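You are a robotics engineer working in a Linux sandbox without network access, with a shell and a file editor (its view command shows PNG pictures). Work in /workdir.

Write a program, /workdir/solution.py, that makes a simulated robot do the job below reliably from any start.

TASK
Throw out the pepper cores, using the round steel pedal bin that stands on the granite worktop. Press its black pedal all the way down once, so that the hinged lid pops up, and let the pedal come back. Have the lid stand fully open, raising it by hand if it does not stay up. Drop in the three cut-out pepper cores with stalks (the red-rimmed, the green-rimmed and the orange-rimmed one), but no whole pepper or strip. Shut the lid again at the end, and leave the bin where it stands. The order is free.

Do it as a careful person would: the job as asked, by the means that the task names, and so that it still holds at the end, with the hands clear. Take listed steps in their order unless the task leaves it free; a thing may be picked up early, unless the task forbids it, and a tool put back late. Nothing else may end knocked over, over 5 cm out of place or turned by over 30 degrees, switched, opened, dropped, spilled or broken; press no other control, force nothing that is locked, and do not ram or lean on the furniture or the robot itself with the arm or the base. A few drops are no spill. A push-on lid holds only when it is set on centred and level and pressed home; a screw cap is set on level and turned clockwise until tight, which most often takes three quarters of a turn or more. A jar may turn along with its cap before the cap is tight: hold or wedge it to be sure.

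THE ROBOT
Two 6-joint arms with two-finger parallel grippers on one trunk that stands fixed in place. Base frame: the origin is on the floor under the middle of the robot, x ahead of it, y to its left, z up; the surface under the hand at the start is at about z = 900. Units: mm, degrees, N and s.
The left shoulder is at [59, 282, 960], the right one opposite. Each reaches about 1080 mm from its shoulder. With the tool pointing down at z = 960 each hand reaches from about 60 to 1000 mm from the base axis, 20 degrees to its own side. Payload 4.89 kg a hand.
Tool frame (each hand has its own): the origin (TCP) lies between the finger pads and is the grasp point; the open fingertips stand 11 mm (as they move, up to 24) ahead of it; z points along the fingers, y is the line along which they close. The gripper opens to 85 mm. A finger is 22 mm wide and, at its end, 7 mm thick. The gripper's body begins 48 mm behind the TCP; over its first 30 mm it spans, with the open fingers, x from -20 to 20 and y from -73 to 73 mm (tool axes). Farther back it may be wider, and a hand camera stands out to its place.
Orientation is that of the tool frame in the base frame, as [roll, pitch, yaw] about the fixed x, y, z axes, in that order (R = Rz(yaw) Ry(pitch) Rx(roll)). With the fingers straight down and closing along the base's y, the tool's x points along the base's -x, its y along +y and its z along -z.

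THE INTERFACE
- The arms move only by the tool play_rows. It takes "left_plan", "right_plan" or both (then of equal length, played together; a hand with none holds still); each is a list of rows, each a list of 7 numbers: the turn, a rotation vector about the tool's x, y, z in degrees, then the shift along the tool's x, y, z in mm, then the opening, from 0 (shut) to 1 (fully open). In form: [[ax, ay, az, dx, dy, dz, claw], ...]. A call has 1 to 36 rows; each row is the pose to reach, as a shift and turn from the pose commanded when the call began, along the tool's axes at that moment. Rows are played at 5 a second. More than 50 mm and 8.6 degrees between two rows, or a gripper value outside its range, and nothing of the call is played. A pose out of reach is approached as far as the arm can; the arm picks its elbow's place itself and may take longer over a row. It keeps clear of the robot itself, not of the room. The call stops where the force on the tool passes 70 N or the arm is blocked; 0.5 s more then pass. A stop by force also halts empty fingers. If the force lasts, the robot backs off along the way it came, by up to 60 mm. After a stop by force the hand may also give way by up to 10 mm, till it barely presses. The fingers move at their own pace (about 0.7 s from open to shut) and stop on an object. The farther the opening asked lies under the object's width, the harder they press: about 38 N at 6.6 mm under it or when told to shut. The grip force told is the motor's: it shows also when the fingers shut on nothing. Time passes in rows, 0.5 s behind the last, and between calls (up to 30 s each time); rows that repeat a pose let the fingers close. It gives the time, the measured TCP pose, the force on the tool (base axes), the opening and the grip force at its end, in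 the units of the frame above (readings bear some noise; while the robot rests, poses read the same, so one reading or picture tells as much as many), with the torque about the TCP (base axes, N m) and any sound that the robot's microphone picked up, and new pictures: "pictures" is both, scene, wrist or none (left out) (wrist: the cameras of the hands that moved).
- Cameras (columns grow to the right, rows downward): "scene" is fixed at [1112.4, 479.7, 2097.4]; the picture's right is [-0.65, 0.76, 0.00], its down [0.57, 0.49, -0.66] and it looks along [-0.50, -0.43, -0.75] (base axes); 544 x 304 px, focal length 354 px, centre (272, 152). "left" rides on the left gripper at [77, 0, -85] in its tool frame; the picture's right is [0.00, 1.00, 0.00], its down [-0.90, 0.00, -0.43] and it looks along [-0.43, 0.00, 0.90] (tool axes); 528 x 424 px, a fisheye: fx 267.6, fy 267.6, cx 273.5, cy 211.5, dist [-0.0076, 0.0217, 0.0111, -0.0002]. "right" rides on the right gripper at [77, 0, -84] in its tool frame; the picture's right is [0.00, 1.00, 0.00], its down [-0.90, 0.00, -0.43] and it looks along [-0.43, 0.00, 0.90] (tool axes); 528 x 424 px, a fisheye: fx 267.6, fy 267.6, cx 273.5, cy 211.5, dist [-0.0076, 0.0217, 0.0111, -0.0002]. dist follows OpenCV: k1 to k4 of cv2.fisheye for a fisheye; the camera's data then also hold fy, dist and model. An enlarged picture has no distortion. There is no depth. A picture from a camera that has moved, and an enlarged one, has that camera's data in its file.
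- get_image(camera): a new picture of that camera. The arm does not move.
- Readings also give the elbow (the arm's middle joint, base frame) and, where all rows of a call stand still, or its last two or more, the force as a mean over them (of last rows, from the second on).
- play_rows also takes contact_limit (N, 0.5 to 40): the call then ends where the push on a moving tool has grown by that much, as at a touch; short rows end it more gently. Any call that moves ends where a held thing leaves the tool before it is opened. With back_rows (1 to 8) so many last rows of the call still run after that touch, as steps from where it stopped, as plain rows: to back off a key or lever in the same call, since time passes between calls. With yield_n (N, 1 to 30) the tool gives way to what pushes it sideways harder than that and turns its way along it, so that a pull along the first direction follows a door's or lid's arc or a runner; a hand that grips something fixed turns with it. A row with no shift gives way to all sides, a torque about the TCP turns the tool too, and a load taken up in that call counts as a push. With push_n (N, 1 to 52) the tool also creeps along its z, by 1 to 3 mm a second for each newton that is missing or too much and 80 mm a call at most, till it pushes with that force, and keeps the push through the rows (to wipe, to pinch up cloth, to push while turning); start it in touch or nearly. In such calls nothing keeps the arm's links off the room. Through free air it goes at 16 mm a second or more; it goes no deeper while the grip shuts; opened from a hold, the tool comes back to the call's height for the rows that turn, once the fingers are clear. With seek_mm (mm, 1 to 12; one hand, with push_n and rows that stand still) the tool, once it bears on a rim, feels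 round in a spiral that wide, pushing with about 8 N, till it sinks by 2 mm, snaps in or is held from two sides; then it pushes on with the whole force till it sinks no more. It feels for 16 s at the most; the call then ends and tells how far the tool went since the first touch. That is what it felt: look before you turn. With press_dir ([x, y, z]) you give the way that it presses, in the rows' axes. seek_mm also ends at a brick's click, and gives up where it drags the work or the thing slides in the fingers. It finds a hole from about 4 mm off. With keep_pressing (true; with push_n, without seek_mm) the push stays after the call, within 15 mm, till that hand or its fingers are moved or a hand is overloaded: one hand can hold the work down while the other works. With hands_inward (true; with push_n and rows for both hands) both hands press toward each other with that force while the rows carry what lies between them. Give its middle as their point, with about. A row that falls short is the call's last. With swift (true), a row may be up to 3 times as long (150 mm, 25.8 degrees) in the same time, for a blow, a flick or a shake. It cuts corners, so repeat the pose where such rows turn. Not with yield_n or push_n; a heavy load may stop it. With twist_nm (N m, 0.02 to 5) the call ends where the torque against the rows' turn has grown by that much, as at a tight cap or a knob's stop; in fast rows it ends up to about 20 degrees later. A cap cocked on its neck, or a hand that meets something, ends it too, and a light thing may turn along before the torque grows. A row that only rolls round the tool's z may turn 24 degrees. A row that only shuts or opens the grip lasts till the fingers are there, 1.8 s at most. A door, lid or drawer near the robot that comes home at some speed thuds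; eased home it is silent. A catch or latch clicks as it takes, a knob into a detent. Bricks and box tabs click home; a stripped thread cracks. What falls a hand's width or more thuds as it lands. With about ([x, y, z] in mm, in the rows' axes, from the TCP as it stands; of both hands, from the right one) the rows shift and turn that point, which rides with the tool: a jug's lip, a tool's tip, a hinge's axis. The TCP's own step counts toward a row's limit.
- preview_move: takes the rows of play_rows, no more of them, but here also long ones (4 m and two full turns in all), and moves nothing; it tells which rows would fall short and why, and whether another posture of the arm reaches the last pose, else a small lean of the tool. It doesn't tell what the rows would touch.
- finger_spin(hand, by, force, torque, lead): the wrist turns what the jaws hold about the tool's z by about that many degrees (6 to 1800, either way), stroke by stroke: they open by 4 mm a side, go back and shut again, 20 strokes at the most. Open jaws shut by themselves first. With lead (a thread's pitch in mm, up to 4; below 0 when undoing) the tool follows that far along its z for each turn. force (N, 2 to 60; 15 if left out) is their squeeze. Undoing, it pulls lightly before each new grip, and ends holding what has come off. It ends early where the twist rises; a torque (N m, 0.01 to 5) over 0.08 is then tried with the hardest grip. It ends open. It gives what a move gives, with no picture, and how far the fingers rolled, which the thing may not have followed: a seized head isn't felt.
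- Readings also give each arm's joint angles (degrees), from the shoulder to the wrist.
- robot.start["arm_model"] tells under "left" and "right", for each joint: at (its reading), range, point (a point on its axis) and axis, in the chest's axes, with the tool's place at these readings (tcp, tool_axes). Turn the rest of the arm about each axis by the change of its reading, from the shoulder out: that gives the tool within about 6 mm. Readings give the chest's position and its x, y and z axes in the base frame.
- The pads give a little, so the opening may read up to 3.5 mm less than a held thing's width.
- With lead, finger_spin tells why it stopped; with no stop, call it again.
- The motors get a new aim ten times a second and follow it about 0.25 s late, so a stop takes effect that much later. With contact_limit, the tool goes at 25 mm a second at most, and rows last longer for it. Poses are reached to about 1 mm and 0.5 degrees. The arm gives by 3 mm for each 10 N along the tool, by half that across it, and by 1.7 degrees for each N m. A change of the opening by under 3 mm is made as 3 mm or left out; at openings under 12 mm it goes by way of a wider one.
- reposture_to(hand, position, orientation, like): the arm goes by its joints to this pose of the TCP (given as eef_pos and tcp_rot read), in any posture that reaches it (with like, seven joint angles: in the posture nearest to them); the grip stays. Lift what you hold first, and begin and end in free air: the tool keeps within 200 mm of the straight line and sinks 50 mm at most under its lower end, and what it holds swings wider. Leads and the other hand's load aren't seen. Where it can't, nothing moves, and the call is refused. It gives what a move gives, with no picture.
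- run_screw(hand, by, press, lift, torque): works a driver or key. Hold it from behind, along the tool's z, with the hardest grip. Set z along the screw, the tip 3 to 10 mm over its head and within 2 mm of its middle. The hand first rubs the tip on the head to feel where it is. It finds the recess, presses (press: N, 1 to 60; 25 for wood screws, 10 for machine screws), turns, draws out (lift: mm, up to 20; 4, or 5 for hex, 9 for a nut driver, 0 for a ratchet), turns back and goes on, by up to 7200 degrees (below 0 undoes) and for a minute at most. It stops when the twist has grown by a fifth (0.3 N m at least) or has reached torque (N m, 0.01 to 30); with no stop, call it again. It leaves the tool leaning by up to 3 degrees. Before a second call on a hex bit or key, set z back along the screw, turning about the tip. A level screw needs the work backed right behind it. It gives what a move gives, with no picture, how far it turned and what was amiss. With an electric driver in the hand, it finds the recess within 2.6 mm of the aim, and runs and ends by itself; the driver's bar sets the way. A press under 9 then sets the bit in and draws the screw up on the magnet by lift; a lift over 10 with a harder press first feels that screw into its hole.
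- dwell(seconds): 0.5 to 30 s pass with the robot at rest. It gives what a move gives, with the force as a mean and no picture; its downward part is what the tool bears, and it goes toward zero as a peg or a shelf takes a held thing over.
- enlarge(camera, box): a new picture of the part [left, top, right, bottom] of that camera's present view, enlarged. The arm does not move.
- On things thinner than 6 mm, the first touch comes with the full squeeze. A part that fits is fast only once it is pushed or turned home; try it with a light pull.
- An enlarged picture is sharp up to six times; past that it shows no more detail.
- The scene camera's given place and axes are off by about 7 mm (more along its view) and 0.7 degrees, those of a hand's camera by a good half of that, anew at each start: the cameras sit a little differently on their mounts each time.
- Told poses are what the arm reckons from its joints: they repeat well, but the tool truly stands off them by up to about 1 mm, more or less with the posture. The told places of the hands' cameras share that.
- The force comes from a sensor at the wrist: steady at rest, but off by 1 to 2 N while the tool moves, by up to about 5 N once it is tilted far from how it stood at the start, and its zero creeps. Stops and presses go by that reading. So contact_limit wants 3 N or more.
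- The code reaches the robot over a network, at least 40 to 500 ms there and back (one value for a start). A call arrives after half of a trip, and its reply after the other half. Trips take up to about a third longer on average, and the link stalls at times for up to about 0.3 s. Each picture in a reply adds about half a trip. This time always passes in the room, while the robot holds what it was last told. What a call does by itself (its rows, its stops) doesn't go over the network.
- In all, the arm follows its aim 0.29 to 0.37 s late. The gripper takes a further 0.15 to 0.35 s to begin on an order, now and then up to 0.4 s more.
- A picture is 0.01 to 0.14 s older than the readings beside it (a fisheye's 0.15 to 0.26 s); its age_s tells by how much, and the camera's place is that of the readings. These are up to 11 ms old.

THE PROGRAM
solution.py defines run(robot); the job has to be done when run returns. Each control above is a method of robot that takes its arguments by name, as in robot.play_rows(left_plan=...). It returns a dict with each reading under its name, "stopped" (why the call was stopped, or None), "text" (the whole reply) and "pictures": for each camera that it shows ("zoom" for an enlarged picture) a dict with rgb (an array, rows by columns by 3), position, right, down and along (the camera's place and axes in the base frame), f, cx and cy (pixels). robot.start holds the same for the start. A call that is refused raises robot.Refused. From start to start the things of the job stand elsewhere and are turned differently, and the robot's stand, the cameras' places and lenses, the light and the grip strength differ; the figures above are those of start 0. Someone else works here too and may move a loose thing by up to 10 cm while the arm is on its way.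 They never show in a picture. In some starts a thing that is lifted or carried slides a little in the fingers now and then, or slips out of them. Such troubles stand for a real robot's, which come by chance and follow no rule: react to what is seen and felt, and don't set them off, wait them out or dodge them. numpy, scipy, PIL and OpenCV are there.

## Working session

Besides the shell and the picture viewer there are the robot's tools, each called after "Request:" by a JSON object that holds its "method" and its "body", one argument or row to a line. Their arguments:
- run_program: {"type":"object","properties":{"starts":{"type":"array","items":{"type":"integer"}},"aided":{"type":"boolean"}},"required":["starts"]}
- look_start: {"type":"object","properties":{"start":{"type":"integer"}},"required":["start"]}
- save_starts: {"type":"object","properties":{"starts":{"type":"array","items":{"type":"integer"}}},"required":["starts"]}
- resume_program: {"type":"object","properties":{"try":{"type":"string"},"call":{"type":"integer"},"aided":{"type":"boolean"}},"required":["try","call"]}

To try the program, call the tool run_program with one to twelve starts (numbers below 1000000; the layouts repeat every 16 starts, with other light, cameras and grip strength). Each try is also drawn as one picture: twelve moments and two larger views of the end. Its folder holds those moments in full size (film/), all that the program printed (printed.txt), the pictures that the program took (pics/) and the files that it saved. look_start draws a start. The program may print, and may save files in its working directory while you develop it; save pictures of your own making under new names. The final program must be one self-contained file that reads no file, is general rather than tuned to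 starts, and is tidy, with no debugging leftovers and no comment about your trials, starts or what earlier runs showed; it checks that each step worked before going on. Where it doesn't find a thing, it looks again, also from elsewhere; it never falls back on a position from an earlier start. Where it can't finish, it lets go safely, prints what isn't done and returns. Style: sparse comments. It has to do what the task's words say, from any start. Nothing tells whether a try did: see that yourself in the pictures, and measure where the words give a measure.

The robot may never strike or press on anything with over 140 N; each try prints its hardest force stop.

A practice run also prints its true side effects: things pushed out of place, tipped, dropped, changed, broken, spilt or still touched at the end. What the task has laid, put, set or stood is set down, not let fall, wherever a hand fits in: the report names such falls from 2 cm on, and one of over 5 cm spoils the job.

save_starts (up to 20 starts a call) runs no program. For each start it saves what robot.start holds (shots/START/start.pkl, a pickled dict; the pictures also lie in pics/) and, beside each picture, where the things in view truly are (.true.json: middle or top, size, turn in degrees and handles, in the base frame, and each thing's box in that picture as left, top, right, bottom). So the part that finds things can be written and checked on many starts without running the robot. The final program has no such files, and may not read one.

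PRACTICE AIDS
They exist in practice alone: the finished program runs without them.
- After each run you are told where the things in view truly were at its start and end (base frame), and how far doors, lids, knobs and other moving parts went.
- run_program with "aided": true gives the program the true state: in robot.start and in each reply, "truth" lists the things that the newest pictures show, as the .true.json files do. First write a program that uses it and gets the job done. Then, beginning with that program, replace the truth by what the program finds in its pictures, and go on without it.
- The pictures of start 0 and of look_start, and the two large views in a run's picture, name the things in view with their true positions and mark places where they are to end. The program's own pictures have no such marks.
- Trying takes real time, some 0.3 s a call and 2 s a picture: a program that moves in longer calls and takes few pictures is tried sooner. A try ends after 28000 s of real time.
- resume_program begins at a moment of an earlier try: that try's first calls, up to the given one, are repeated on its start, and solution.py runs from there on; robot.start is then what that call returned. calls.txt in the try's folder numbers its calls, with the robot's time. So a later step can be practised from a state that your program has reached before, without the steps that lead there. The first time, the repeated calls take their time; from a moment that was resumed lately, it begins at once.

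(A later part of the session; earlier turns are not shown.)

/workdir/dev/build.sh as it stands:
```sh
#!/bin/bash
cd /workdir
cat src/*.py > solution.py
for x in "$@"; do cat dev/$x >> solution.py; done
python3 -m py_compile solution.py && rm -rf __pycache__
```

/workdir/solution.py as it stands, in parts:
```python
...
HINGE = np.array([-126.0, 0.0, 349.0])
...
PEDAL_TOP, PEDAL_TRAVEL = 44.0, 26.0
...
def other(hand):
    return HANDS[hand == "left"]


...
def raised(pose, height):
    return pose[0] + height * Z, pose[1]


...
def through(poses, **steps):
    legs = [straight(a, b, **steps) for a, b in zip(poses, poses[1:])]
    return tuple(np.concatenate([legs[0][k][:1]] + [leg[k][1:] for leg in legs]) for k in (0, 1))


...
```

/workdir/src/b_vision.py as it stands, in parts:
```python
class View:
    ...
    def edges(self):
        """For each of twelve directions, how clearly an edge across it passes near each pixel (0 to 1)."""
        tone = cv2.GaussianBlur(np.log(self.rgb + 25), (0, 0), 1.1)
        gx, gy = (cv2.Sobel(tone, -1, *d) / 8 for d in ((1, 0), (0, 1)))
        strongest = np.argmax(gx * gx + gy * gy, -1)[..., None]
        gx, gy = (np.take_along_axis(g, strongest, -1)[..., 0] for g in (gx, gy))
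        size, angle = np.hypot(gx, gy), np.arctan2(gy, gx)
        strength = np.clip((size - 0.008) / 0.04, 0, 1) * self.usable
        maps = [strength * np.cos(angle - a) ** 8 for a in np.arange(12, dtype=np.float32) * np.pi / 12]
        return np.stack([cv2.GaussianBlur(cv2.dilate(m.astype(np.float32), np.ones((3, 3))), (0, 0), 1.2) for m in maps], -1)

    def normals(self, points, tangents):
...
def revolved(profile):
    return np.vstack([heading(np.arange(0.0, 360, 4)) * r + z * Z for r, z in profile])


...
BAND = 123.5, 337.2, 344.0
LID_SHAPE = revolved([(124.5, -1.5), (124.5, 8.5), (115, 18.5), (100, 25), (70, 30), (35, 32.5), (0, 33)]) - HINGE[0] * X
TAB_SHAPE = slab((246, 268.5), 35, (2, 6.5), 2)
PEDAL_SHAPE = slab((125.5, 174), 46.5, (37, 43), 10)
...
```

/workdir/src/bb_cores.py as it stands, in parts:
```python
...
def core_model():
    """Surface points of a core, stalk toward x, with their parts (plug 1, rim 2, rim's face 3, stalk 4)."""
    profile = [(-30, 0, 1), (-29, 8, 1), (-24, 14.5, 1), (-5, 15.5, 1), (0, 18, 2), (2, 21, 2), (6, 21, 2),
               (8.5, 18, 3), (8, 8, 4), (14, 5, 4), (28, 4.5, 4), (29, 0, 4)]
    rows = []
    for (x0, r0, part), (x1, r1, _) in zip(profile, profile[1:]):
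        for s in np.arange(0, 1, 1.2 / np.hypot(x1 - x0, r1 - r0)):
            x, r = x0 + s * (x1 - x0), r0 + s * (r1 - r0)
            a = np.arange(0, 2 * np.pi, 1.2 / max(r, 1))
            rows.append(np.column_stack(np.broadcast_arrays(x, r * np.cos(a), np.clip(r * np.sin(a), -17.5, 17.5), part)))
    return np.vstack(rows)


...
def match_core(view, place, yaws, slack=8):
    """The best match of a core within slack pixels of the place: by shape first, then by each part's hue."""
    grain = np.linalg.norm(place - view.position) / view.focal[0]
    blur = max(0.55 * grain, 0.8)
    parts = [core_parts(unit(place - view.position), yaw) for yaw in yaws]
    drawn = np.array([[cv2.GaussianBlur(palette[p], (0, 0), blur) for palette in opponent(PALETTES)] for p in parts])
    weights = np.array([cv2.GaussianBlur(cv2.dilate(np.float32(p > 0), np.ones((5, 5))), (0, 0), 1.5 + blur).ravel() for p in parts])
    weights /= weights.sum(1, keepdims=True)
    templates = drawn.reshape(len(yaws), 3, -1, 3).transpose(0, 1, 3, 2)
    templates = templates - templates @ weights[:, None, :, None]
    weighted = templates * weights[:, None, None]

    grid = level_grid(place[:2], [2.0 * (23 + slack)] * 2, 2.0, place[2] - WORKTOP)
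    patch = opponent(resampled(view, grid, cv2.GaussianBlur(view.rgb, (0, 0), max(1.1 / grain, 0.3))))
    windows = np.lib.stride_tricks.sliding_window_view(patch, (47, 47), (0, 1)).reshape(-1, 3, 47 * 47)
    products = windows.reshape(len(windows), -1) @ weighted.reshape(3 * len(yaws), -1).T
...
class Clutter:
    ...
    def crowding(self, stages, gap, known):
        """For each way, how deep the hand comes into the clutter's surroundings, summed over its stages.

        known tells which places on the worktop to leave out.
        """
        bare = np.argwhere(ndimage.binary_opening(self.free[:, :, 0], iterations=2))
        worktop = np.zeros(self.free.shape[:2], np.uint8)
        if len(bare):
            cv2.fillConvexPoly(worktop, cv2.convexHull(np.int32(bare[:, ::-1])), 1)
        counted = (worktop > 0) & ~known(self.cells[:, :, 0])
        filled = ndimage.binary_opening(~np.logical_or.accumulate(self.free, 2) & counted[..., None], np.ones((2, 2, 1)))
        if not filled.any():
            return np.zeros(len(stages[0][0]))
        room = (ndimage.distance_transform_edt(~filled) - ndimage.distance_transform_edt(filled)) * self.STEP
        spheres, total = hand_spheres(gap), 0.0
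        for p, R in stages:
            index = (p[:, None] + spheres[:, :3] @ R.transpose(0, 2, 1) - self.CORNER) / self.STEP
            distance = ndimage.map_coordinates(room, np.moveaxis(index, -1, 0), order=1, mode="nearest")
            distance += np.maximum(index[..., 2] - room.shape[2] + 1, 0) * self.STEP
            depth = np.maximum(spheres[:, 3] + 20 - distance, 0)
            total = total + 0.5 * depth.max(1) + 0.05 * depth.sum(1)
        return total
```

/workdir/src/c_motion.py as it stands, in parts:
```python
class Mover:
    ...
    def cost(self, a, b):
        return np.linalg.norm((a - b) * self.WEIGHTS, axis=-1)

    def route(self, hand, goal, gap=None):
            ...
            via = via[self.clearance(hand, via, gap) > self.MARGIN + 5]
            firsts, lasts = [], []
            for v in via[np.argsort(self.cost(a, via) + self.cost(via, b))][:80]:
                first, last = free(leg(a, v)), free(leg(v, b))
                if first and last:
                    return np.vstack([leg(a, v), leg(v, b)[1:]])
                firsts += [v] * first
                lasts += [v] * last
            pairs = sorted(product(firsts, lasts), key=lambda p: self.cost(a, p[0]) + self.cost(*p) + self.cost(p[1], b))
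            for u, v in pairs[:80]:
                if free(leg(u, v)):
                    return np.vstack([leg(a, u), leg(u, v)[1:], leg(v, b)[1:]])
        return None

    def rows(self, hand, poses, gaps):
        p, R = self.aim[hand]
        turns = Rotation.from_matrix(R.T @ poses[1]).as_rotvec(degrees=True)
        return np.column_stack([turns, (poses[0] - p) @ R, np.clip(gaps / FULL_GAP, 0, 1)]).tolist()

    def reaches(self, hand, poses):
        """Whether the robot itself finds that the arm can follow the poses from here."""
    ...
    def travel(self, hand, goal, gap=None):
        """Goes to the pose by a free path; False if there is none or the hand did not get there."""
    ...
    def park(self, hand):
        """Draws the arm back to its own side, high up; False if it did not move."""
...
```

```bash
cd /workdir && cat src/e_scout.py
```

```text
CAMERA = np.array([77.0, 0.0, -85.0])
LIKELY, SURE = 0.55, 0.6


def viewpoint(target, azimuth, elevation, distance, roll):
    """Tool pose whose camera sees the target from that side, clear of the fingers."""
    away = heading(azimuth) * np.cos(np.radians(elevation)) + Z * np.sin(np.radians(elevation))
    R = tool_axes(-away, -Z) @ turn(Z, roll) @ turn(Y, 14)
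    return target + away * distance - R @ CAMERA, R


class Scout:
    """Takes the pictures and keeps what they tell about the bin, the cores and the clutter."""

    def __init__(self, mover):
        self.mover = mover
        self.finder = BinFinder()
        self.clutter = Clutter()
        self.sightings = []
        self.given_up = []

    def look(self, camera):
        picture = self.mover.robot.get_image(camera=camera)["pictures"][camera]
        spheres = [np.column_stack([centres[0], radii]) for centres, radii, _ in map(self.mover.spheres, HANDS)]
        return View(picture, camera, self.finder.mounts[camera], np.vstack(spheres))

    def note(self, views):
        """Takes in what the views show of the worktop; returns the cores in them."""
        cores = []
        for view in views:
            self.clutter.carve(view, self.mover.bin)
            cores += find_cores(view, self.mover.bin, LIKELY)
        cores = [core for core in cores if all(core.off(place) > 25 for place in self.given_up)]
        self.sightings += cores
        return cores

    def expect(self, core, above):
        """Has the next search begin under that point."""
        self.sightings.append(replace(core, place=np.r_[above[:2], WORKTOP + CORE_HEIGHT], match=1.0))

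    def forget(self, place):
        self.sightings = [core for core in self.sightings if core.off(place) > 45]

    def best_fit(self, views, guesses):
        return max((self.finder.fit(views, guess, parts=BODY) for guess in guesses), key=lambda fit: fit[1])

    def find_bin(self):
        """Looks the worktop over from above the bin's height, from new places until the bin is seen."""
        mover = self.mover
        for x, y, outward in ((400, 282, 0), (480, 250, -15), (400, 450, 20), (600, 300, 0)):
            for hand in HANDS:
                side, (p, R) = mover.arms[hand].side, mover.pose(hand)
                high = np.array([x, side * y, WORKTOP + 570]), leaning(180 + side * outward, 25, 180 + side * outward)
                lifted = p + np.array([-40, 0, 90]) * (p[2] < high[0][2] - 90), R
                if mover.follow(hand, through([(p, R), lifted, high])):
                    raise Failed("the hands could not be raised")
            views = [self.look(camera) for camera in CAMERAS]
            found, quality = self.best_fit(views, self.finder.search(views, Bin(700, 0), (315, 630)))
            if quality > 0.45:
                mover.bin = found
                self.note(views + self.measure_bin())
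                return
        raise Failed("the bin was not found")

    def bin_views(self, hand):
        """Pictures of the bin with the camera rolled different ways, so that its mounting error shows."""
        mover, arm = self.mover, self.mover.arms[hand]
        height, distance = (330, 480) if mover.bin.lid > 45 else (225, 400)
        target = mover.bin.place([0, 0, height])
        views = []
        for swing, elevation, roll in ((-35, 30, -90), (0, 50, 0), (35, 30, 90)):
            for farther, lower, share in product((0, -60, 60), (0, 12, 24), (1, 0.5, 0, 1.6)):
                azimuth = arm.bearing_from(target) + swing * share * arm.side
                pose = viewpoint(target, azimuth, elevation - lower, distance + farther, roll * arm.side)
                if mover.clearance(hand, arm.inverse(*pose), alone=True)[0] > 45 and mover.travel(hand, pose):
                    views.append(self.look(hand))
                    break
        return views

    def measure_bin(self):
        """Measures the bin's place, turn and lid from close by; returns the views that it used."""
        mover, finder = self.mover, self.finder
        for _ in range(3):
            hand, far_hand = nearest_hands(mover.bin.frame[0])
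            views = self.bin_views(hand) + [self.look(far_hand), self.look("scene")]
            guesses = [finder.lidded(views, mover.bin)] + finder.search(views, mover.bin, (105, 105))
            found = finder.lidded(views, finder.turned(views, self.best_fit(views, guesses)[0]))
            found, quality = finder.fit(views, found, (40, 40, 20, 3))
            if quality > 0.45:
                mover.bin = finder.fit(views, found, (40, 40, 20, 3), learn=True)[0]
                return views
        raise Failed("the bin could not be measured")

    def glance(self, hand):
        """Reads the lid's angle anew; False if the bin doesn't show where it was."""
        mover = self.mover
        views = [self.look(hand), self.look("scene")]
        found, quality = self.finder.fit(views, self.finder.lidded(views, mover.bin), (10, 10, 5, 3))
        if quality < 0.42 or not found.stands_like(mover.bin, 7):
            return False
        if abs(found.lid - mover.bin.lid) > (8 if mover.bin.is_open else 3):
            mover.bin = replace(mover.bin, lid=found.lid)
        return True

    def read_lid(self, hand):
        if not self.glance(hand):
            self.measure_bin()

    def bin_unchanged(self, hand):
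        """Whether the bin and its lid are still as known; if so, the hand ends where it is now."""
        mover = self.mover
        before, pose = mover.bin, mover.aim[hand]
        self.read_lid(hand)
        if not mover.bin.stands_like(before, 5) or abs(mover.bin.lid - before.lid) > 8:
            return False
        return mover.arrived(hand, pose) or mover.travel(hand, pose)

    def hover_over(self, place):
        """Brings a hand's camera over that place on the worktop; returns the hand, or None."""
        mover, options = self.mover, []
        R = np.array([leaning(lean, tilt, spin) for tilt in (0, 15, 30, 45)
                      for lean in (range(0, 360, 45) if tilt else [0]) for spin in range(0, 360, 45)])
        z = R[:, :, 2]
        p = place - z * ((WORKTOP + CLUTTER + 50 - place[2]) / -z[:, 2:])
        for rank, hand in enumerate(nearest_hands(place)):
            q = mover.arms[hand].inverse(p, R)
            good = (mover.clearance(hand, q, FULL_GAP, alone=True) > 25) & (mover.arms[hand].ease(q) > 3)
            cost = 0.6 * np.degrees(np.arccos(-z[:, 2].clip(-1))) + 0.15 * mover.cost(mover.joints(hand), q) + 15 * rank
            options += [(cost[k], hand, k) for k in np.nonzero(good)[0]]
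        for _, hand, k in sorted(options)[:12]:
            if mover.travel(hand, (p[k], R[k]), FULL_GAP):
                return hand
        return None

    def places_to_search(self):
        """Yields the places of sightings, the best first, and between them places all over the worktop."""
        visited = []

        def sighted():
            while self.sightings:
                core = max(self.sightings, key=lambda core: core.match)
                self.forget(core.place)
                if all(core.off(place) > 45 for place in visited):
                    visited.append(core.place)
                    yield core.place

        yield from sighted()
        for hand in HANDS:
            self.mover.park(hand)
        self.note([self.look(camera) for camera in CAMERAS])
        yield from sighted()
        centre = self.mover.bin.place([0, 0, CORE_HEIGHT])
        grid = level_grid((640, 0), (260, 520), 260, CORE_HEIGHT).reshape(-1, 3)
        far = np.linalg.norm(grid - centre, axis=1)
        for place in [*(centre + 210 * heading(np.arange(0.0, 360, 60))), *grid[np.argsort(far)][np.sort(far) > 250]]:
            yield place
            yield from sighted()

    def next_core(self):
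        """A core seen from close by, or None once the whole worktop has been searched."""
        for place in self.places_to_search():
            hand = self.hover_over(place)
            if hand:
                cores = [core for core in self.note([self.look(hand)]) if core.match > SURE and core.off(place) < 130]
                if cores:
                    return min(cores, key=lambda core: core.off(place))
        return None

    def core_now(self, hand, core):
        """The core as the hand's camera shows it now, or None if it no longer lies there."""
        view = self.look(hand)
        seen = match_core(view, core.place, core.yaw + np.arange(-20.0, 21, 5))
        if seen.match > 0.45 and seen.off(core.place) < 14:
            return seen
        self.note([view])
        return None
```

```bash
cd /workdir && cat src/f_job.py; cat dev/x6.py; cat dev/chk.py
```

```text
def pedal_ways(mover, clutter):
    """Yields hand, touch pose and standoff for pressing the pedal with shut fingers, the best first."""
    bin_, touches, effort, options = mover.bin, [], [], []
    for across, lean, tilt, spin in product((0, -20, 20), range(-60, 61, 20), (18, 28, 40, 52), range(0, 360, 30)):
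        R = leaning(bin_.yaw + lean, tilt, bin_.yaw + lean + spin)
        tip = bin_.place([154, across, PEDAL_TOP])
        touches.append((tip - R[:, 2] * fingertip(0) * [1, 1, 0] + lowest_finger(R, 0) * Z, R))
        effort.append(0.1 * abs(across) + 0.04 * abs(lean) + 0.15 * abs(tilt - 24) + 2 * abs(np.sin(np.radians(spin))))
    touch = stacked(touches)
    stands, bottom = raised(backed(touch, 110), 110), raised(touch, -PEDAL_TRAVEL - 4)
    effort += clutter.crowding([bottom, backed(touch, 55)], 0, lambda places: bin_.body_distance(places) < 20)
    swept = [replace(bin_, lid=angle, pedal=PEDAL_TOP - PEDAL_TRAVEL) for angle in (0, 25, 50, 70)]
    for hand, arm in mover.arms.items():
        q, above = arm.inverse(*bottom), arm.inverse(*stands)
        clear = np.minimum(mover.clearance(hand, q, 0, swept, low=True, exempt=(4,), alone=True),
                           mover.clearance(hand, above, 0, alone=True))
        comfort = np.minimum(arm.ease(q), arm.ease(above))
        score = 0.5 * comfort + 0.4 * np.minimum(clear, 25) - effort - 0.02 * mover.cost(mover.joints(hand), above)
        options += [(-score[k], hand, k) for k in np.nonzero((clear > 10) & (comfort > 4))[0]]
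    for _, hand, k in sorted(options)[:30]:
        yield hand, picked(touch, k), picked(stands, k)


def drop_ways(mover, hand):
    """Release poses in the bin's mouth with their standoffs, the best first."""
    arm, drops, effort = mover.arms[hand], [], []
    home = arm.bearing_from(mover.bin.frame[0])
    for swing, tilt, spin, nearer, sunk in product(range(-90, 91, 30), (10, 25, 40, 55, 70), range(0, 360, 45),
                                                   (0, 35), (45, 10, -20)):
        place = mover.bin.place([15, 0, BIN_HEIGHT - sunk]) + heading(home + swing) * nearer
        drops.append((place, leaning(home + swing, tilt, home + swing + spin)))
        effort.append(0.15 * tilt + 0.1 * nearer - 0.25 * sunk)
    drop = stacked(drops)
    stands = backed((drop[0] * [1, 1, 0] + Z * (WORKTOP + BIN_HEIGHT + 55), drop[1]), 25)
    q, above = arm.inverse(*drop), arm.inverse(*stands)
    comfort = np.minimum(arm.ease(q), arm.ease(above))
    q[comfort < 3] = above[comfort < 3] = np.nan
    clear = np.minimum.reduce([mover.clearance(hand, v, DROP_GAP, hollow=True, alone=True)
                               for v in (q, (q + above) / 2, above)])
    score = 0.5 * comfort + 0.5 * np.minimum(clear, 35) - effort - 0.12 * mover.cost(mover.joints(hand), above)
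    good = np.nonzero(clear > 18)[0]
    return [(picked(drop, k), picked(stands, k)) for k in good[np.argsort(-score[good])][:20]]


@dataclass
class Grasp:
    hand: str
    pose: tuple
    gap: float

    @property
    def way(self):
        """Standoff above the clutter, pose before the core, grasp pose."""
        before = backed(self.pose, 100)
        return [raised(before, 105), before, self.pose]


def grasp_ways(mover, clutter, core, missed):
    """Ways to take the core, the best first: across it or else along it, and unlike the tool axes that missed."""
    def known(places):
        along, across, _ = np.moveaxis((places - core.place) @ turn(Z, core.yaw), -1, 0)
        return (abs(along) < 38) & (abs(across) < 28) | (mover.bin.body_distance(places) < 12)

    hands = [hand for hand in nearest_hands(core.place) if drop_ways(mover, hand)]
    options = []
    for offs, gap in (((0, -15, 15, -30, 30, -45, 45), GRASP_GAP), ((-75, 75, 90), 82.0)):
        poses, effort = [], []
        for off, flip, tilt in product(offs, (0, 180), (0, 12, 24, 36, 50)):
            for lean in range(0, 360, 45) if tilt else [0]:
                R = leaning(core.yaw + lean, tilt, core.yaw + off + flip)
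                height = 3 + max(lowest_finger(R, width) for width in (25, 45, gap))
                poses.append((core.place + R[:, 2] * (height - CORE_HEIGHT) / R[2, 2], R))
                alike = sum(abs(R[:, 1] @ Q[:, 1]) > 0.9 and R[:, 2] @ Q[:, 2] > 0.9 for Q in missed)
                effort.append(0.004 * off ** 2 + tilt * (0.15 + 0.3 * abs(np.sin(np.radians(lean)))) + 12 * alike)
        stand, _, pose = Grasp("", stacked(poses), gap).way
        effort += clutter.crowding([pose, backed(pose, 50)], gap, known)
        for rank, hand in enumerate(hands):
            arm = mover.arms[hand]
            q, above = arm.inverse(*pose), arm.inverse(*stand)
            clear = np.minimum(mover.clearance(hand, q, gap, low=True, alone=True),
                               mover.clearance(hand, above, gap, alone=True))
            comfort = np.minimum(arm.ease(q), arm.ease(above))
            score = 0.3 * comfort + 0.5 * np.minimum(clear, 25) - effort - 3 * rank
            score -= 0.03 * mover.cost(mover.joints(hand), above)
            options += [(score[k], Grasp(hand, poses[k], gap)) for k in np.nonzero((clear > 6) & (comfort > 3))[0]]
    return [grasp for _, grasp in sorted(options, key=lambda option: -option[0])[:40]]


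class Job:
    def __init__(self, robot):
        self.mover = Mover(robot)
        self.scout = Scout(self.mover)
        self.misses = []

    @property
    def bin(self):
        return self.mover.bin

    def press_pedal(self):
        mover = self.mover
        for _ in range(3):
            for hand, touch, stand in pedal_ways(mover, self.scout.clutter):
                way_in = [stand, backed(raised(touch, 10), 110), raised(touch, 10)]
                mover.park(other(hand))
                if mover.travel(hand, stand, 0) and mover.reaches(hand, through(way_in + [raised(touch, -PEDAL_TRAVEL)])):
                    break
            else:
                raise Failed("no way to reach the pedal")
            if not self.scout.bin_unchanged(hand):
                continue
            blocked = mover.line(hand, way_in[1], 120) or mover.line(hand, way_in[2], 25, contact_limit=6)
            pressed = not blocked and self.tread(hand, touch)
            mover.retreat(hand, way_in[::-1])
            self.scout.read_lid(hand)
            if pressed:
                return
            self.scout.measure_bin()
        raise Failed("the pedal did not go all the way down")

    def tread(self, hand, touch):
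        """Presses until the pedal goes no farther and lets it up slowly; True if it reached its stop."""
        mover = self.mover
        clicked, travel = False, 0.0
        for depth in np.arange(PEDAL_TRAVEL + 3, 60, 3):
            stopped = mover.line(hand, raised(touch, -depth), 30)
            clicked |= mover.heard("click")
            before, travel = travel, touch[0][2] - mover.pose(hand)[0][2]
            if stopped or mover.force(hand)[2] > 48 or (clicked and travel - before < 1):
                break
        # The lid sinks with the pedal and would slam shut on a quick release.
        mover.line(hand, raised(touch, -min(travel, PEDAL_TRAVEL - 4)), 15)
        mover.line(hand, raised(touch, 3), 3)
        return clicked or PEDAL_TRAVEL + 1 < travel < PEDAL_TOP - 6

    def engage_lid(self, way):
        """Slips the jaws over the lid's edge to swing it up (1) or down (-1); returns the plan and its present step."""
        mover = self.mover
        for _ in range(4):
            for plan in lid_plans(mover, self.bin):
                hand, k = plan.hand, int(np.argmin(abs(plan.angles - self.bin.lid)))
                poses = plan.poses(self.bin)
                mover.park(other(hand))
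                if (mover.travel(hand, backed(picked(poses, k), FORK_STANDOFF), plan.gaps[k] + 14 * (k > 0))
                        and mover.reaches(hand, picked(poses, np.s_[k::way]))):
                    break
            else:
                raise Failed("no way to reach the lid")
            if self.scout.bin_unchanged(hand):
                stand = mover.aim[hand]
                if not mover.line(hand, plan.at(self.bin, k), 25, contact_limit=6):
                    return plan, k
                mover.retreat(hand, [stand], 60)
                self.scout.measure_bin()
        raise Failed("the jaws did not get round the lid")

    def leave_lid(self, hand, angle):
        """Draws the jaws off the lid, which should then stand at that angle, and reads how it does stand."""
        self.mover.retreat(hand, [backed(self.mover.aim[hand], FORK_STANDOFF)], 60)
        self.mover.bin = replace(self.bin, lid=angle)
        self.scout.read_lid(hand)

    def feel_lid_stop(self, plan):
        """Pushes the lid on in small steps until its stop is felt."""
        mover, hand = self.mover, plan.hand
        hinge, axes = replace(self.bin, lid=LID_OPEN).lid_frame
        lever = np.dot(plan.at(self.bin, -1)[0] - hinge, axes[:, 0])
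        rest = np.inf
        for angle in np.arange(LID_OPEN, LID_OPEN + 12, np.degrees(2.0 / lever)):
            stopped = mover.play(hand, stacked([plan.at(self.bin, -1, angle)] * 4))
            push = -np.dot(mover.state[hand + "_mean force"], axes[:, 2])
            rest = min(rest, push)
            if stopped or push - rest > 1.3:
                return

    def open_lid(self):
        mover = self.mover
        for _ in range(3):
            plan, k = self.engage_lid(1)
            hand, k = plan.hand, min(k, len(plan.angles) - 2)
            if not mover.follow(hand, picked(plan.poses(self.bin), np.s_[k:]), 100, plan.gaps[k:]):
                self.feel_lid_stop(plan)
            mover.set_gap(hand, mover.gap[hand] + 14)
            self.leave_lid(hand, LID_OPEN)
            if self.bin.is_open:
                return
        raise Failed("the lid does not stay open")

    def shut_lid(self):
        mover = self.mover
        for _ in range(3):
            if self.bin.is_shut:
                return
            plan, k = self.engage_lid(-1)
            poses, k = plan.poses(self.bin), max(k, 4)
            for steps, speed in ((np.s_[k:2:-1], 100), (np.s_[3::-1], 10)):
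                if mover.follow(plan.hand, picked(poses, steps), speed, plan.gaps[steps]):
                    break
            self.leave_lid(plan.hand, 0.0)
        if not self.bin.is_shut:
            raise Failed("the lid stays ajar")

    def grip(self, hand):
        """Closes in small steps up to a light hold, since a hard squeeze crushes a core."""
        mover = self.mover
        while mover.grip_force(hand) < 7 and mover.gap[hand] > 20:
            mover.set_gap(hand, mover.gap[hand] - 3.2, 4)
        return mover.grip_force(hand) >= 7

    def keeps(self, hand):
        """Whether the core is still in the hand; a hold that has slackened is tightened."""
        arm = self.mover.arms[hand]
        arm.loaded = arm.loaded and (self.mover.grip_force(hand) > 4 or self.grip(hand))
        return arm.loaded

    def release(self, hand, gap):
        self.mover.set_gap(hand, gap, 6)
        self.mover.arms[hand].loaded = False

    def lower(self, grasp):
        """Feels its way down to the grasp pose; False if something stops the hand well above it."""
        mover, hand = self.mover, grasp.hand
        if mover.line(hand, grasp.pose, 20, contact_limit=5):
            if not mover.arrived(hand, grasp.pose, 12):
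                return False
            mover.line(hand, backed(mover.aim[hand], 2), 20)
        return True

    def pick(self, core):
        """Lifts the core; returns the grasp in which it is held, or None."""
        mover, scout = self.mover, self.scout
        missed = [R for place, R in self.misses if core.off(place) < 30]
        for grasp in grasp_ways(mover, scout.clutter, core, missed) if len(missed) < 5 else []:
            hand = grasp.hand
            if mover.travel(hand, grasp.way[0], grasp.gap) and mover.reaches(hand, through(grasp.way)):
                break
        else:
            scout.given_up.append(core.place)
            return None
        seen = scout.core_now(hand, core)
        if seen:
            grasp.pose = grasp.pose[0] + seen.place - core.place, grasp.pose[1]
            if not mover.line(hand, grasp.way[1], 150) and scout.core_now(hand, seen) and self.lower(grasp):
                mover.set_gap(hand, grasp.gap - 8, 4)
                mover.arms[hand].loaded = self.grip(hand)
            if not self.keeps(hand):
                self.release(hand, grasp.gap)
            mover.retreat(hand, grasp.way[1::-1])
            if self.keeps(hand):
                scout.forget(core.place)
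                return grasp
        self.misses.append((core.place, grasp.pose[1]))
        return None

    def put_back(self, grasp):
        mover, hand = self.mover, grasp.hand
        if not mover.travel(hand, grasp.way[0]):
            raise Failed("a core is still in the hand")
        if not mover.line(hand, grasp.way[1], 100):
            self.lower(grasp)
        self.release(hand, grasp.gap)
        mover.retreat(hand, grasp.way[1::-1])

    def throw_out(self, hand):
        """Carries the held core into the bin's mouth and lets go; False if it didn't get there."""
        mover = self.mover
        for _ in range(4):
            for drop, stand in drop_ways(mover, hand):
                over = mover.travel(hand, stand) and mover.reaches(hand, straight(stand, drop))
                if not self.keeps(hand):
                    return False
                if over:
                    break
            else:
                return False
            unchanged = self.scout.bin_unchanged(hand)
            if not self.keeps(hand) or not self.bin.is_open:
                return False
            if unchanged:
                blocked = mover.line(hand, drop, 100) and self.keeps(hand)
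                if not blocked:
                    self.release(hand, DROP_GAP)
                mover.retreat(hand, [stand], 120)
                if not blocked:
                    return True
        return False

    def clear_cores(self):
        scout, thrown = self.scout, []
        for _ in range(15):
            if len(thrown) + len(scout.given_up) == len(RIM_COLOURS):
                break
            if not self.bin.is_open:
                self.open_lid()
            core = scout.next_core()
            if core is None:
                break
            grasp = self.pick(core)
            if grasp is None:
                continue
            try:
                if self.throw_out(grasp.hand):
                    thrown.append(core.colour)
                else:
                    scout.expect(core, core.place if self.keeps(grasp.hand) else self.mover.pose(grasp.hand)[0])
            finally:
                if self.keeps(grasp.hand):
                    self.put_back(grasp)
        if len(thrown) < len(RIM_COLOURS):
            raise Failed("not known to be in the bin: " + ", ".join(c for c in RIM_COLOURS if c not in thrown))

    def clear_hands(self):
        for hand in HANDS:
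            self.mover.park(hand)


def run(robot):
    job = Job(robot)
    try:
        job.scout.find_bin()
    except (Failed, robot.Refused) as reason:
        print(f"Nothing is done: {reason}.")
        return
    for name, step in (("pressing the pedal", job.press_pedal), ("raising the lid", job.open_lid),
                       ("throwing out the cores", job.clear_cores), ("shutting the lid", job.shut_lid),
                       ("drawing the hands back", job.clear_hands)):
        try:
            step()
        except (Failed, robot.Refused) as reason:
            print(f"Not done: {name} ({reason}).")


_run = run


def run(robot):
    import json, time
    out = open('log.txt', 'w')
    holder = {}
    th = {t['name']: t for t in robot.start.get('truth', [])}
    rec = []

    def log(*a):
        print(holder['m'].state['time_s'], *a, file=out, flush=True)

    def fmt(v):
        if isinstance(v, Bin):
            return 'Bin(%.1f %.1f %.1f lid %.1f)' % (v.x, v.y, v.yaw, v.lid)
        if isinstance(v, Core):
            return 'Core(%s %s %.0f m%.2f)' % (v.colour, np.round(v.place), v.yaw % 360, v.match)
        if isinstance(v, Grasp):
            return 'Grasp(%s %s y%s gap %d)' % (v.hand, fmt(v.pose), np.round(v.pose[1][:, 1], 2), v.gap)
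        if isinstance(v, View):
            return 'V' + v.camera
        if isinstance(v, LidPlan):
            return 'plan ' + v.hand
        if isinstance(v, (tuple, list)):
            if len(v) == 2 and isinstance(v[1], np.ndarray) and v[1].shape == (3, 3):
                return 'pose%s z%s' % (np.round(v[0]), np.round(v[1][:, 2], 2))
            if len(v) == 2 and isinstance(v[1], np.ndarray):
                return 'poses'
            return '[' + ', '.join(fmt(x) for x in v) + ']'
        if isinstance(v, np.ndarray):
            return str(np.round(v, 1))
        if isinstance(v, float):
            return '%.2f' % v
        return str(v)

    def trace(cls, name, args=True):
        f = getattr(cls, name)

        def g(self, *a, **k):
            r = f(self, *a, **k)
            log(name, fmt(a) if args else '', '->', fmt(r))
            return r
        setattr(cls, name, g)

    init = Mover.__init__

    def minit(self, r):
        init(self, r)
        holder['m'] = self
    Mover.__init__ = minit
    for n in ('note', 'measure_bin', 'glance', 'bin_unchanged', 'hover_over', 'next_core', 'core_now'):
        trace(Scout, n)
    for n in ('press_pedal', 'tread', 'engage_lid', 'leave_lid', 'grip', 'lower', 'pick', 'throw_out'):
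        trace(Job, n)
    trace(BinFinder, 'fit', False)
    trace(Mover, 'park')
    reaches = Mover.reaches
    last = {}
    preview = robot.preview_move

    def pv(**k):
        try:
            r = preview(**k)
        except robot.Refused as e:
            last['t'] = 'REFUSED ' + str(e)
            raise
        last['t'] = r['text']
        return r
    robot.preview_move = pv

    def rr(self, *a):
        r = reaches(self, *a)
        if not r:
            log('!! no reach', __import__('sys')._getframe(1).f_code.co_name, last['t'][:170].replace('\n', ' '))
        return r
    Mover.reaches = rr
    play = Mover.play

    def pp(self, hand, poses, gap=None, **k):
        r = play(self, hand, poses, gap, **k)
        extra = [l for l in self.state['text'].split('\n') if not l.startswith(('left', 'right', 'chest', 'time'))]
        q = self.arms[hand].inverse(*self.pose(hand))[0]
        told = np.delete(np.array(self.state[hand + '_joint angles']), 2)
        if not np.abs(q - told).max() < 4:
            log('!! STOP posture', hand, np.round(q), told)
        if r or extra:
            log('!! STOP' if r else '..', hand, self.pose(hand)[0], self.force(hand), self.width(hand), self.grip_force(hand), r or '', extra)
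        return r
    Mover.play = pp
    look = Scout.look

    def ll(self, cam):
        v = look(self, cam)
        m = self.mover
        rec.append(dict(cam=cam, t=m.state['time_s'], mount=v.mount.tolist(), spheres=np.round(v.spheres).tolist(),
                        bin=None if m.bin is None else [m.bin.x, m.bin.y, m.bin.yaw, m.bin.lid]))
        json.dump(rec, open('rec.json', 'w'))
        log('look', len(rec), cam)
        return v
    Scout.look = ll
    if '_hook' in globals():
        _hook(log)
    t0 = time.process_time()
    try:
        _run(robot)
    finally:
        log('cpu', round(time.process_time() - t0))
import sys,glob,re
for d in sorted(glob.glob(f'/workdir/runs/{sys.argv[1]}*')):
    L=open(d+'/log.txt').read().split('\n')
    f=lambda pat:[l for l in L if re.search(pat,l)]
    q=[float(re.search(r'([\d.]+)\]$',L[i-1]).group(1)) for i,l in enumerate(L) if ' glance ' in l]
    m=[float(x) for l in f(' core_now ') for x in re.findall(r'-> Core.* m([\d.]+)',l)]
    print(d[14:],'meas',len(f('measure_bin')),'hover',len(f('hover_over')),'pick',len(f(' pick ')),'thrown',len(f('throw_out.*True')),'thud',len(f('thud')),'glq %.2f'%min(q or [0]),'now %.2f'%min(m or [0]),'noreach',len(f('no reach')),L[-2],open(d+'/printed.txt').read().strip()[-300:])
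    for l in f('STOP|glance.*False|core_now.*None|grip.*False|tread.*False|hover_over.*None'): print('     ',l[:200])
```

```bash
cd /workdir && ls runs | tail -15 && grep -h "no reach" runs/*/log.txt | tail -8; awk 'length>120{print FILENAME": "FNR": "length}' src/*.py; grep -n "#" src/*.py
```

```text
021_start43
022_start1001
022_start2010
022_start3003
022_start40012
022_start50013
022_start600014
022_start70015
022_start80001
023_start2010
024_start2010
025_start44
025_start45
025_start46
025_start47
253.9 !! no reach 3 left hand would fall short: row 17, 18, 19, 20, 21, 22, 23, 24, 25 (row 17: joint 6 at its end (1 is at the shoulder); short by 15.0 mm and 140.0 degrees; another posture
253.9 !! no reach 3 left hand would fall short: row 16, 17, 18, 19, 20, 21, 22, 23, 24, 25 (row 16: joint 6 at its end (1 is at the shoulder); short by 17.0 mm and 137.0 degrees; another pos
253.9 !! no reach 3 left hand would fall short: row 12, 13, 14, 15, 16, 17, 18, 19, 20, 21, 22, 23, 24, 25 (row 12: joint 6 at its end (1 is at the shoulder); short by 19.0 mm and 126.0 degr
253.9 !! no reach 3 left hand would fall short: row 12, 13, 14, 15, 16, 17, 18, 19, 20, 21, 22, 23, 24, 25 (row 12: joint 6 at its end (1 is at the shoulder); short by 13.0 mm and 127.0 degr
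253.9 !! no reach 3 left hand would fall short: row 12, 13, 14, 15, 16, 17, 18, 19, 20, 21, 22, 23, 24, 25 (row 12: joint 6 at its end (1 is at the shoulder); short by 10.0 mm and 128.0 degr
103.8 !! no reach travel right hand would fall short: row 36 (row 36: joint 6 at its end (1 is at the shoulder); short by 1.0 mm and 31.0 degrees; another posture of the arm reaches the last pose
103.8 !! no reach travel right hand would fall short: row 32 (row 32: joint 6 at its end (1 is at the shoulder); short by 2.0 mm and 28.0 degrees; another posture of the arm reaches the last pose
103.8 !! no reach travel right hand would fall short: row 36 (row 36: joint 6 at its end (1 is at the shoulder); short by 1.0 mm and 24.0 degrees; another posture of the arm reaches the last pose
src/b_vision.py: 74: 125
src/b_vision.py: 119: 121
src/bb_cores.py: 29: 122
src/bb_cores.py: 66: 133
src/bb_cores.py: 144: 121
src/c_motion.py: 125: 121
src/f_job.py: 107: 122
src/a_geom.py:15:# Heights are above the worktop; the bin's x axis points at its pedal.
src/b_vision.py:254:                # Neighbouring points share their errors, so each counts for a fraction.
src/c_motion.py:63:        # Swung far outward, the shoulder's housing would reach the worktop's edge.
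src/f_job.py:132:        # The lid sinks with the pedal and would slam shut on a quick release.
```

```bash
cd /workdir && dev/build.sh && python3 - <<'E'
import ast,re,collections
src=open('solution.py').read()
t=ast.parse(src)
defs=set()
for n in ast.walk(t):
    if isinstance(n,(ast.FunctionDef,ast.ClassDef)): defs.add(n.name)
    if isinstance(n,ast.Name) and isinstance(n.ctx,ast.Store): defs.add(n.id)
    if isinstance(n,ast.Attribute) and isinstance(n.ctx,ast.Store): defs.add(n.attr)
    if isinstance(n,ast.arg): defs.add(n.arg)
    if isinstance(n,ast.alias): defs.add(n.asname or n.name)
loads=collections.Counter()
for n in ast.walk(t):
    if isinstance(n,ast.Name) and isinstance(n.ctx,ast.Load): loads[n.id]+=1
    if isinstance(n,ast.Attribute) and isinstance(n.ctx,ast.Load): loads[n.attr]+=1
print(sorted(d for d in defs if not loads[d]))
for f in ast.walk(t):
    if isinstance(f,ast.FunctionDef):
        st={n.id for n in ast.walk(f) if isinstance(n,ast.Name) and isinstance(n.ctx,ast.Store)}|{a.arg for a in f.args.args}
        ld={n.id for n in ast.walk(f) if isinstance(n,ast.Name) and isinstance(n.ctx,ast.Load)}
        u=st-ld-{'_','self'}
        if u: print(f.name,u)
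E
```

```text
['_', '__init__', 'run']
```

```bash
cd /workdir && cp -r src /tmp/src_backup_1 && python3 - <<'E'
def rep(f,a,b):
    s=open(f).read(); assert s.count(a)==1,(f,a); open(f,'w').write(s.replace(a,b))
rep('src/b_vision.py','''        return np.stack([cv2.GaussianBlur(cv2.dilate(m.astype(np.float32), np.ones((3, 3))), (0, 0), 1.2) for m in maps], -1)
''','''        maps = [cv2.dilate(m.astype(np.float32), np.ones((3, 3))) for m in maps]
        return np.stack([cv2.GaussianBlur(m, (0, 0), 1.2) for m in maps], -1)
''')
rep('src/b_vision.py','''LID_SHAPE = revolved([(124.5, -1.5), (124.5, 8.5), (115, 18.5), (100, 25), (70, 30), (35, 32.5), (0, 33)]) - HINGE[0] * X
''','''LID_PROFILE = (124.5, -1.5), (124.5, 8.5), (115, 18.5), (100, 25), (70, 30), (35, 32.5), (0, 33)
LID_SHAPE = revolved(LID_PROFILE) - HINGE[0] * X
''')
rep('src/bb_cores.py','''            rows.append(np.column_stack(np.broadcast_arrays(x, r * np.cos(a), np.clip(r * np.sin(a), -17.5, 17.5), part)))
''','''            z = np.clip(r * np.sin(a), -17.5, 17.5)
            rows.append(np.column_stack(np.broadcast_arrays(x, r * np.cos(a), z, part)))
''')
rep('src/bb_cores.py','''    weights = np.array([cv2.GaussianBlur(cv2.dilate(np.float32(p > 0), np.ones((5, 5))), (0, 0), 1.5 + blur).ravel() for p in parts])
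''','''    masks = [cv2.dilate(np.float32(p > 0), np.ones((5, 5))) for p in parts]
    weights = np.array([cv2.GaussianBlur(mask, (0, 0), 1.5 + blur).ravel() for mask in masks])
''')
rep('src/bb_cores.py','''        filled = ndimage.binary_opening(~np.logical_or.accumulate(self.free, 2) & counted[..., None], np.ones((2, 2, 1)))
''','''        unseen = ~np.logical_or.accumulate(self.free, 2) & counted[..., None]
        filled = ndimage.binary_opening(unseen, np.ones((2, 2, 1)))
''')
rep('src/c_motion.py','''            pairs = sorted(product(firsts, lasts), key=lambda p: self.cost(a, p[0]) + self.cost(*p) + self.cost(p[1], b))
''','''            pairs = sorted(product(firsts, lasts),
                           key=lambda pair: self.cost(a, pair[0]) + self.cost(*pair) + self.cost(pair[1], b))
''')
rep('src/f_job.py','''                mover.park(other(hand))
                if mover.travel(hand, stand, 0) and mover.reaches(hand, through(way_in + [raised(touch, -PEDAL_TRAVEL)])):
''','''                stroke = through(way_in + [raised(touch, -PEDAL_TRAVEL)])
                mover.park(other(hand))
                if mover.travel(hand, stand, 0) and mover.reaches(hand, stroke):
''')
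E
awk 'length>120{print FILENAME": "FNR": "length}' src/*.py; dev/build.sh x6.py; wc -l solution.py
```

```text
1653 solution.py
```

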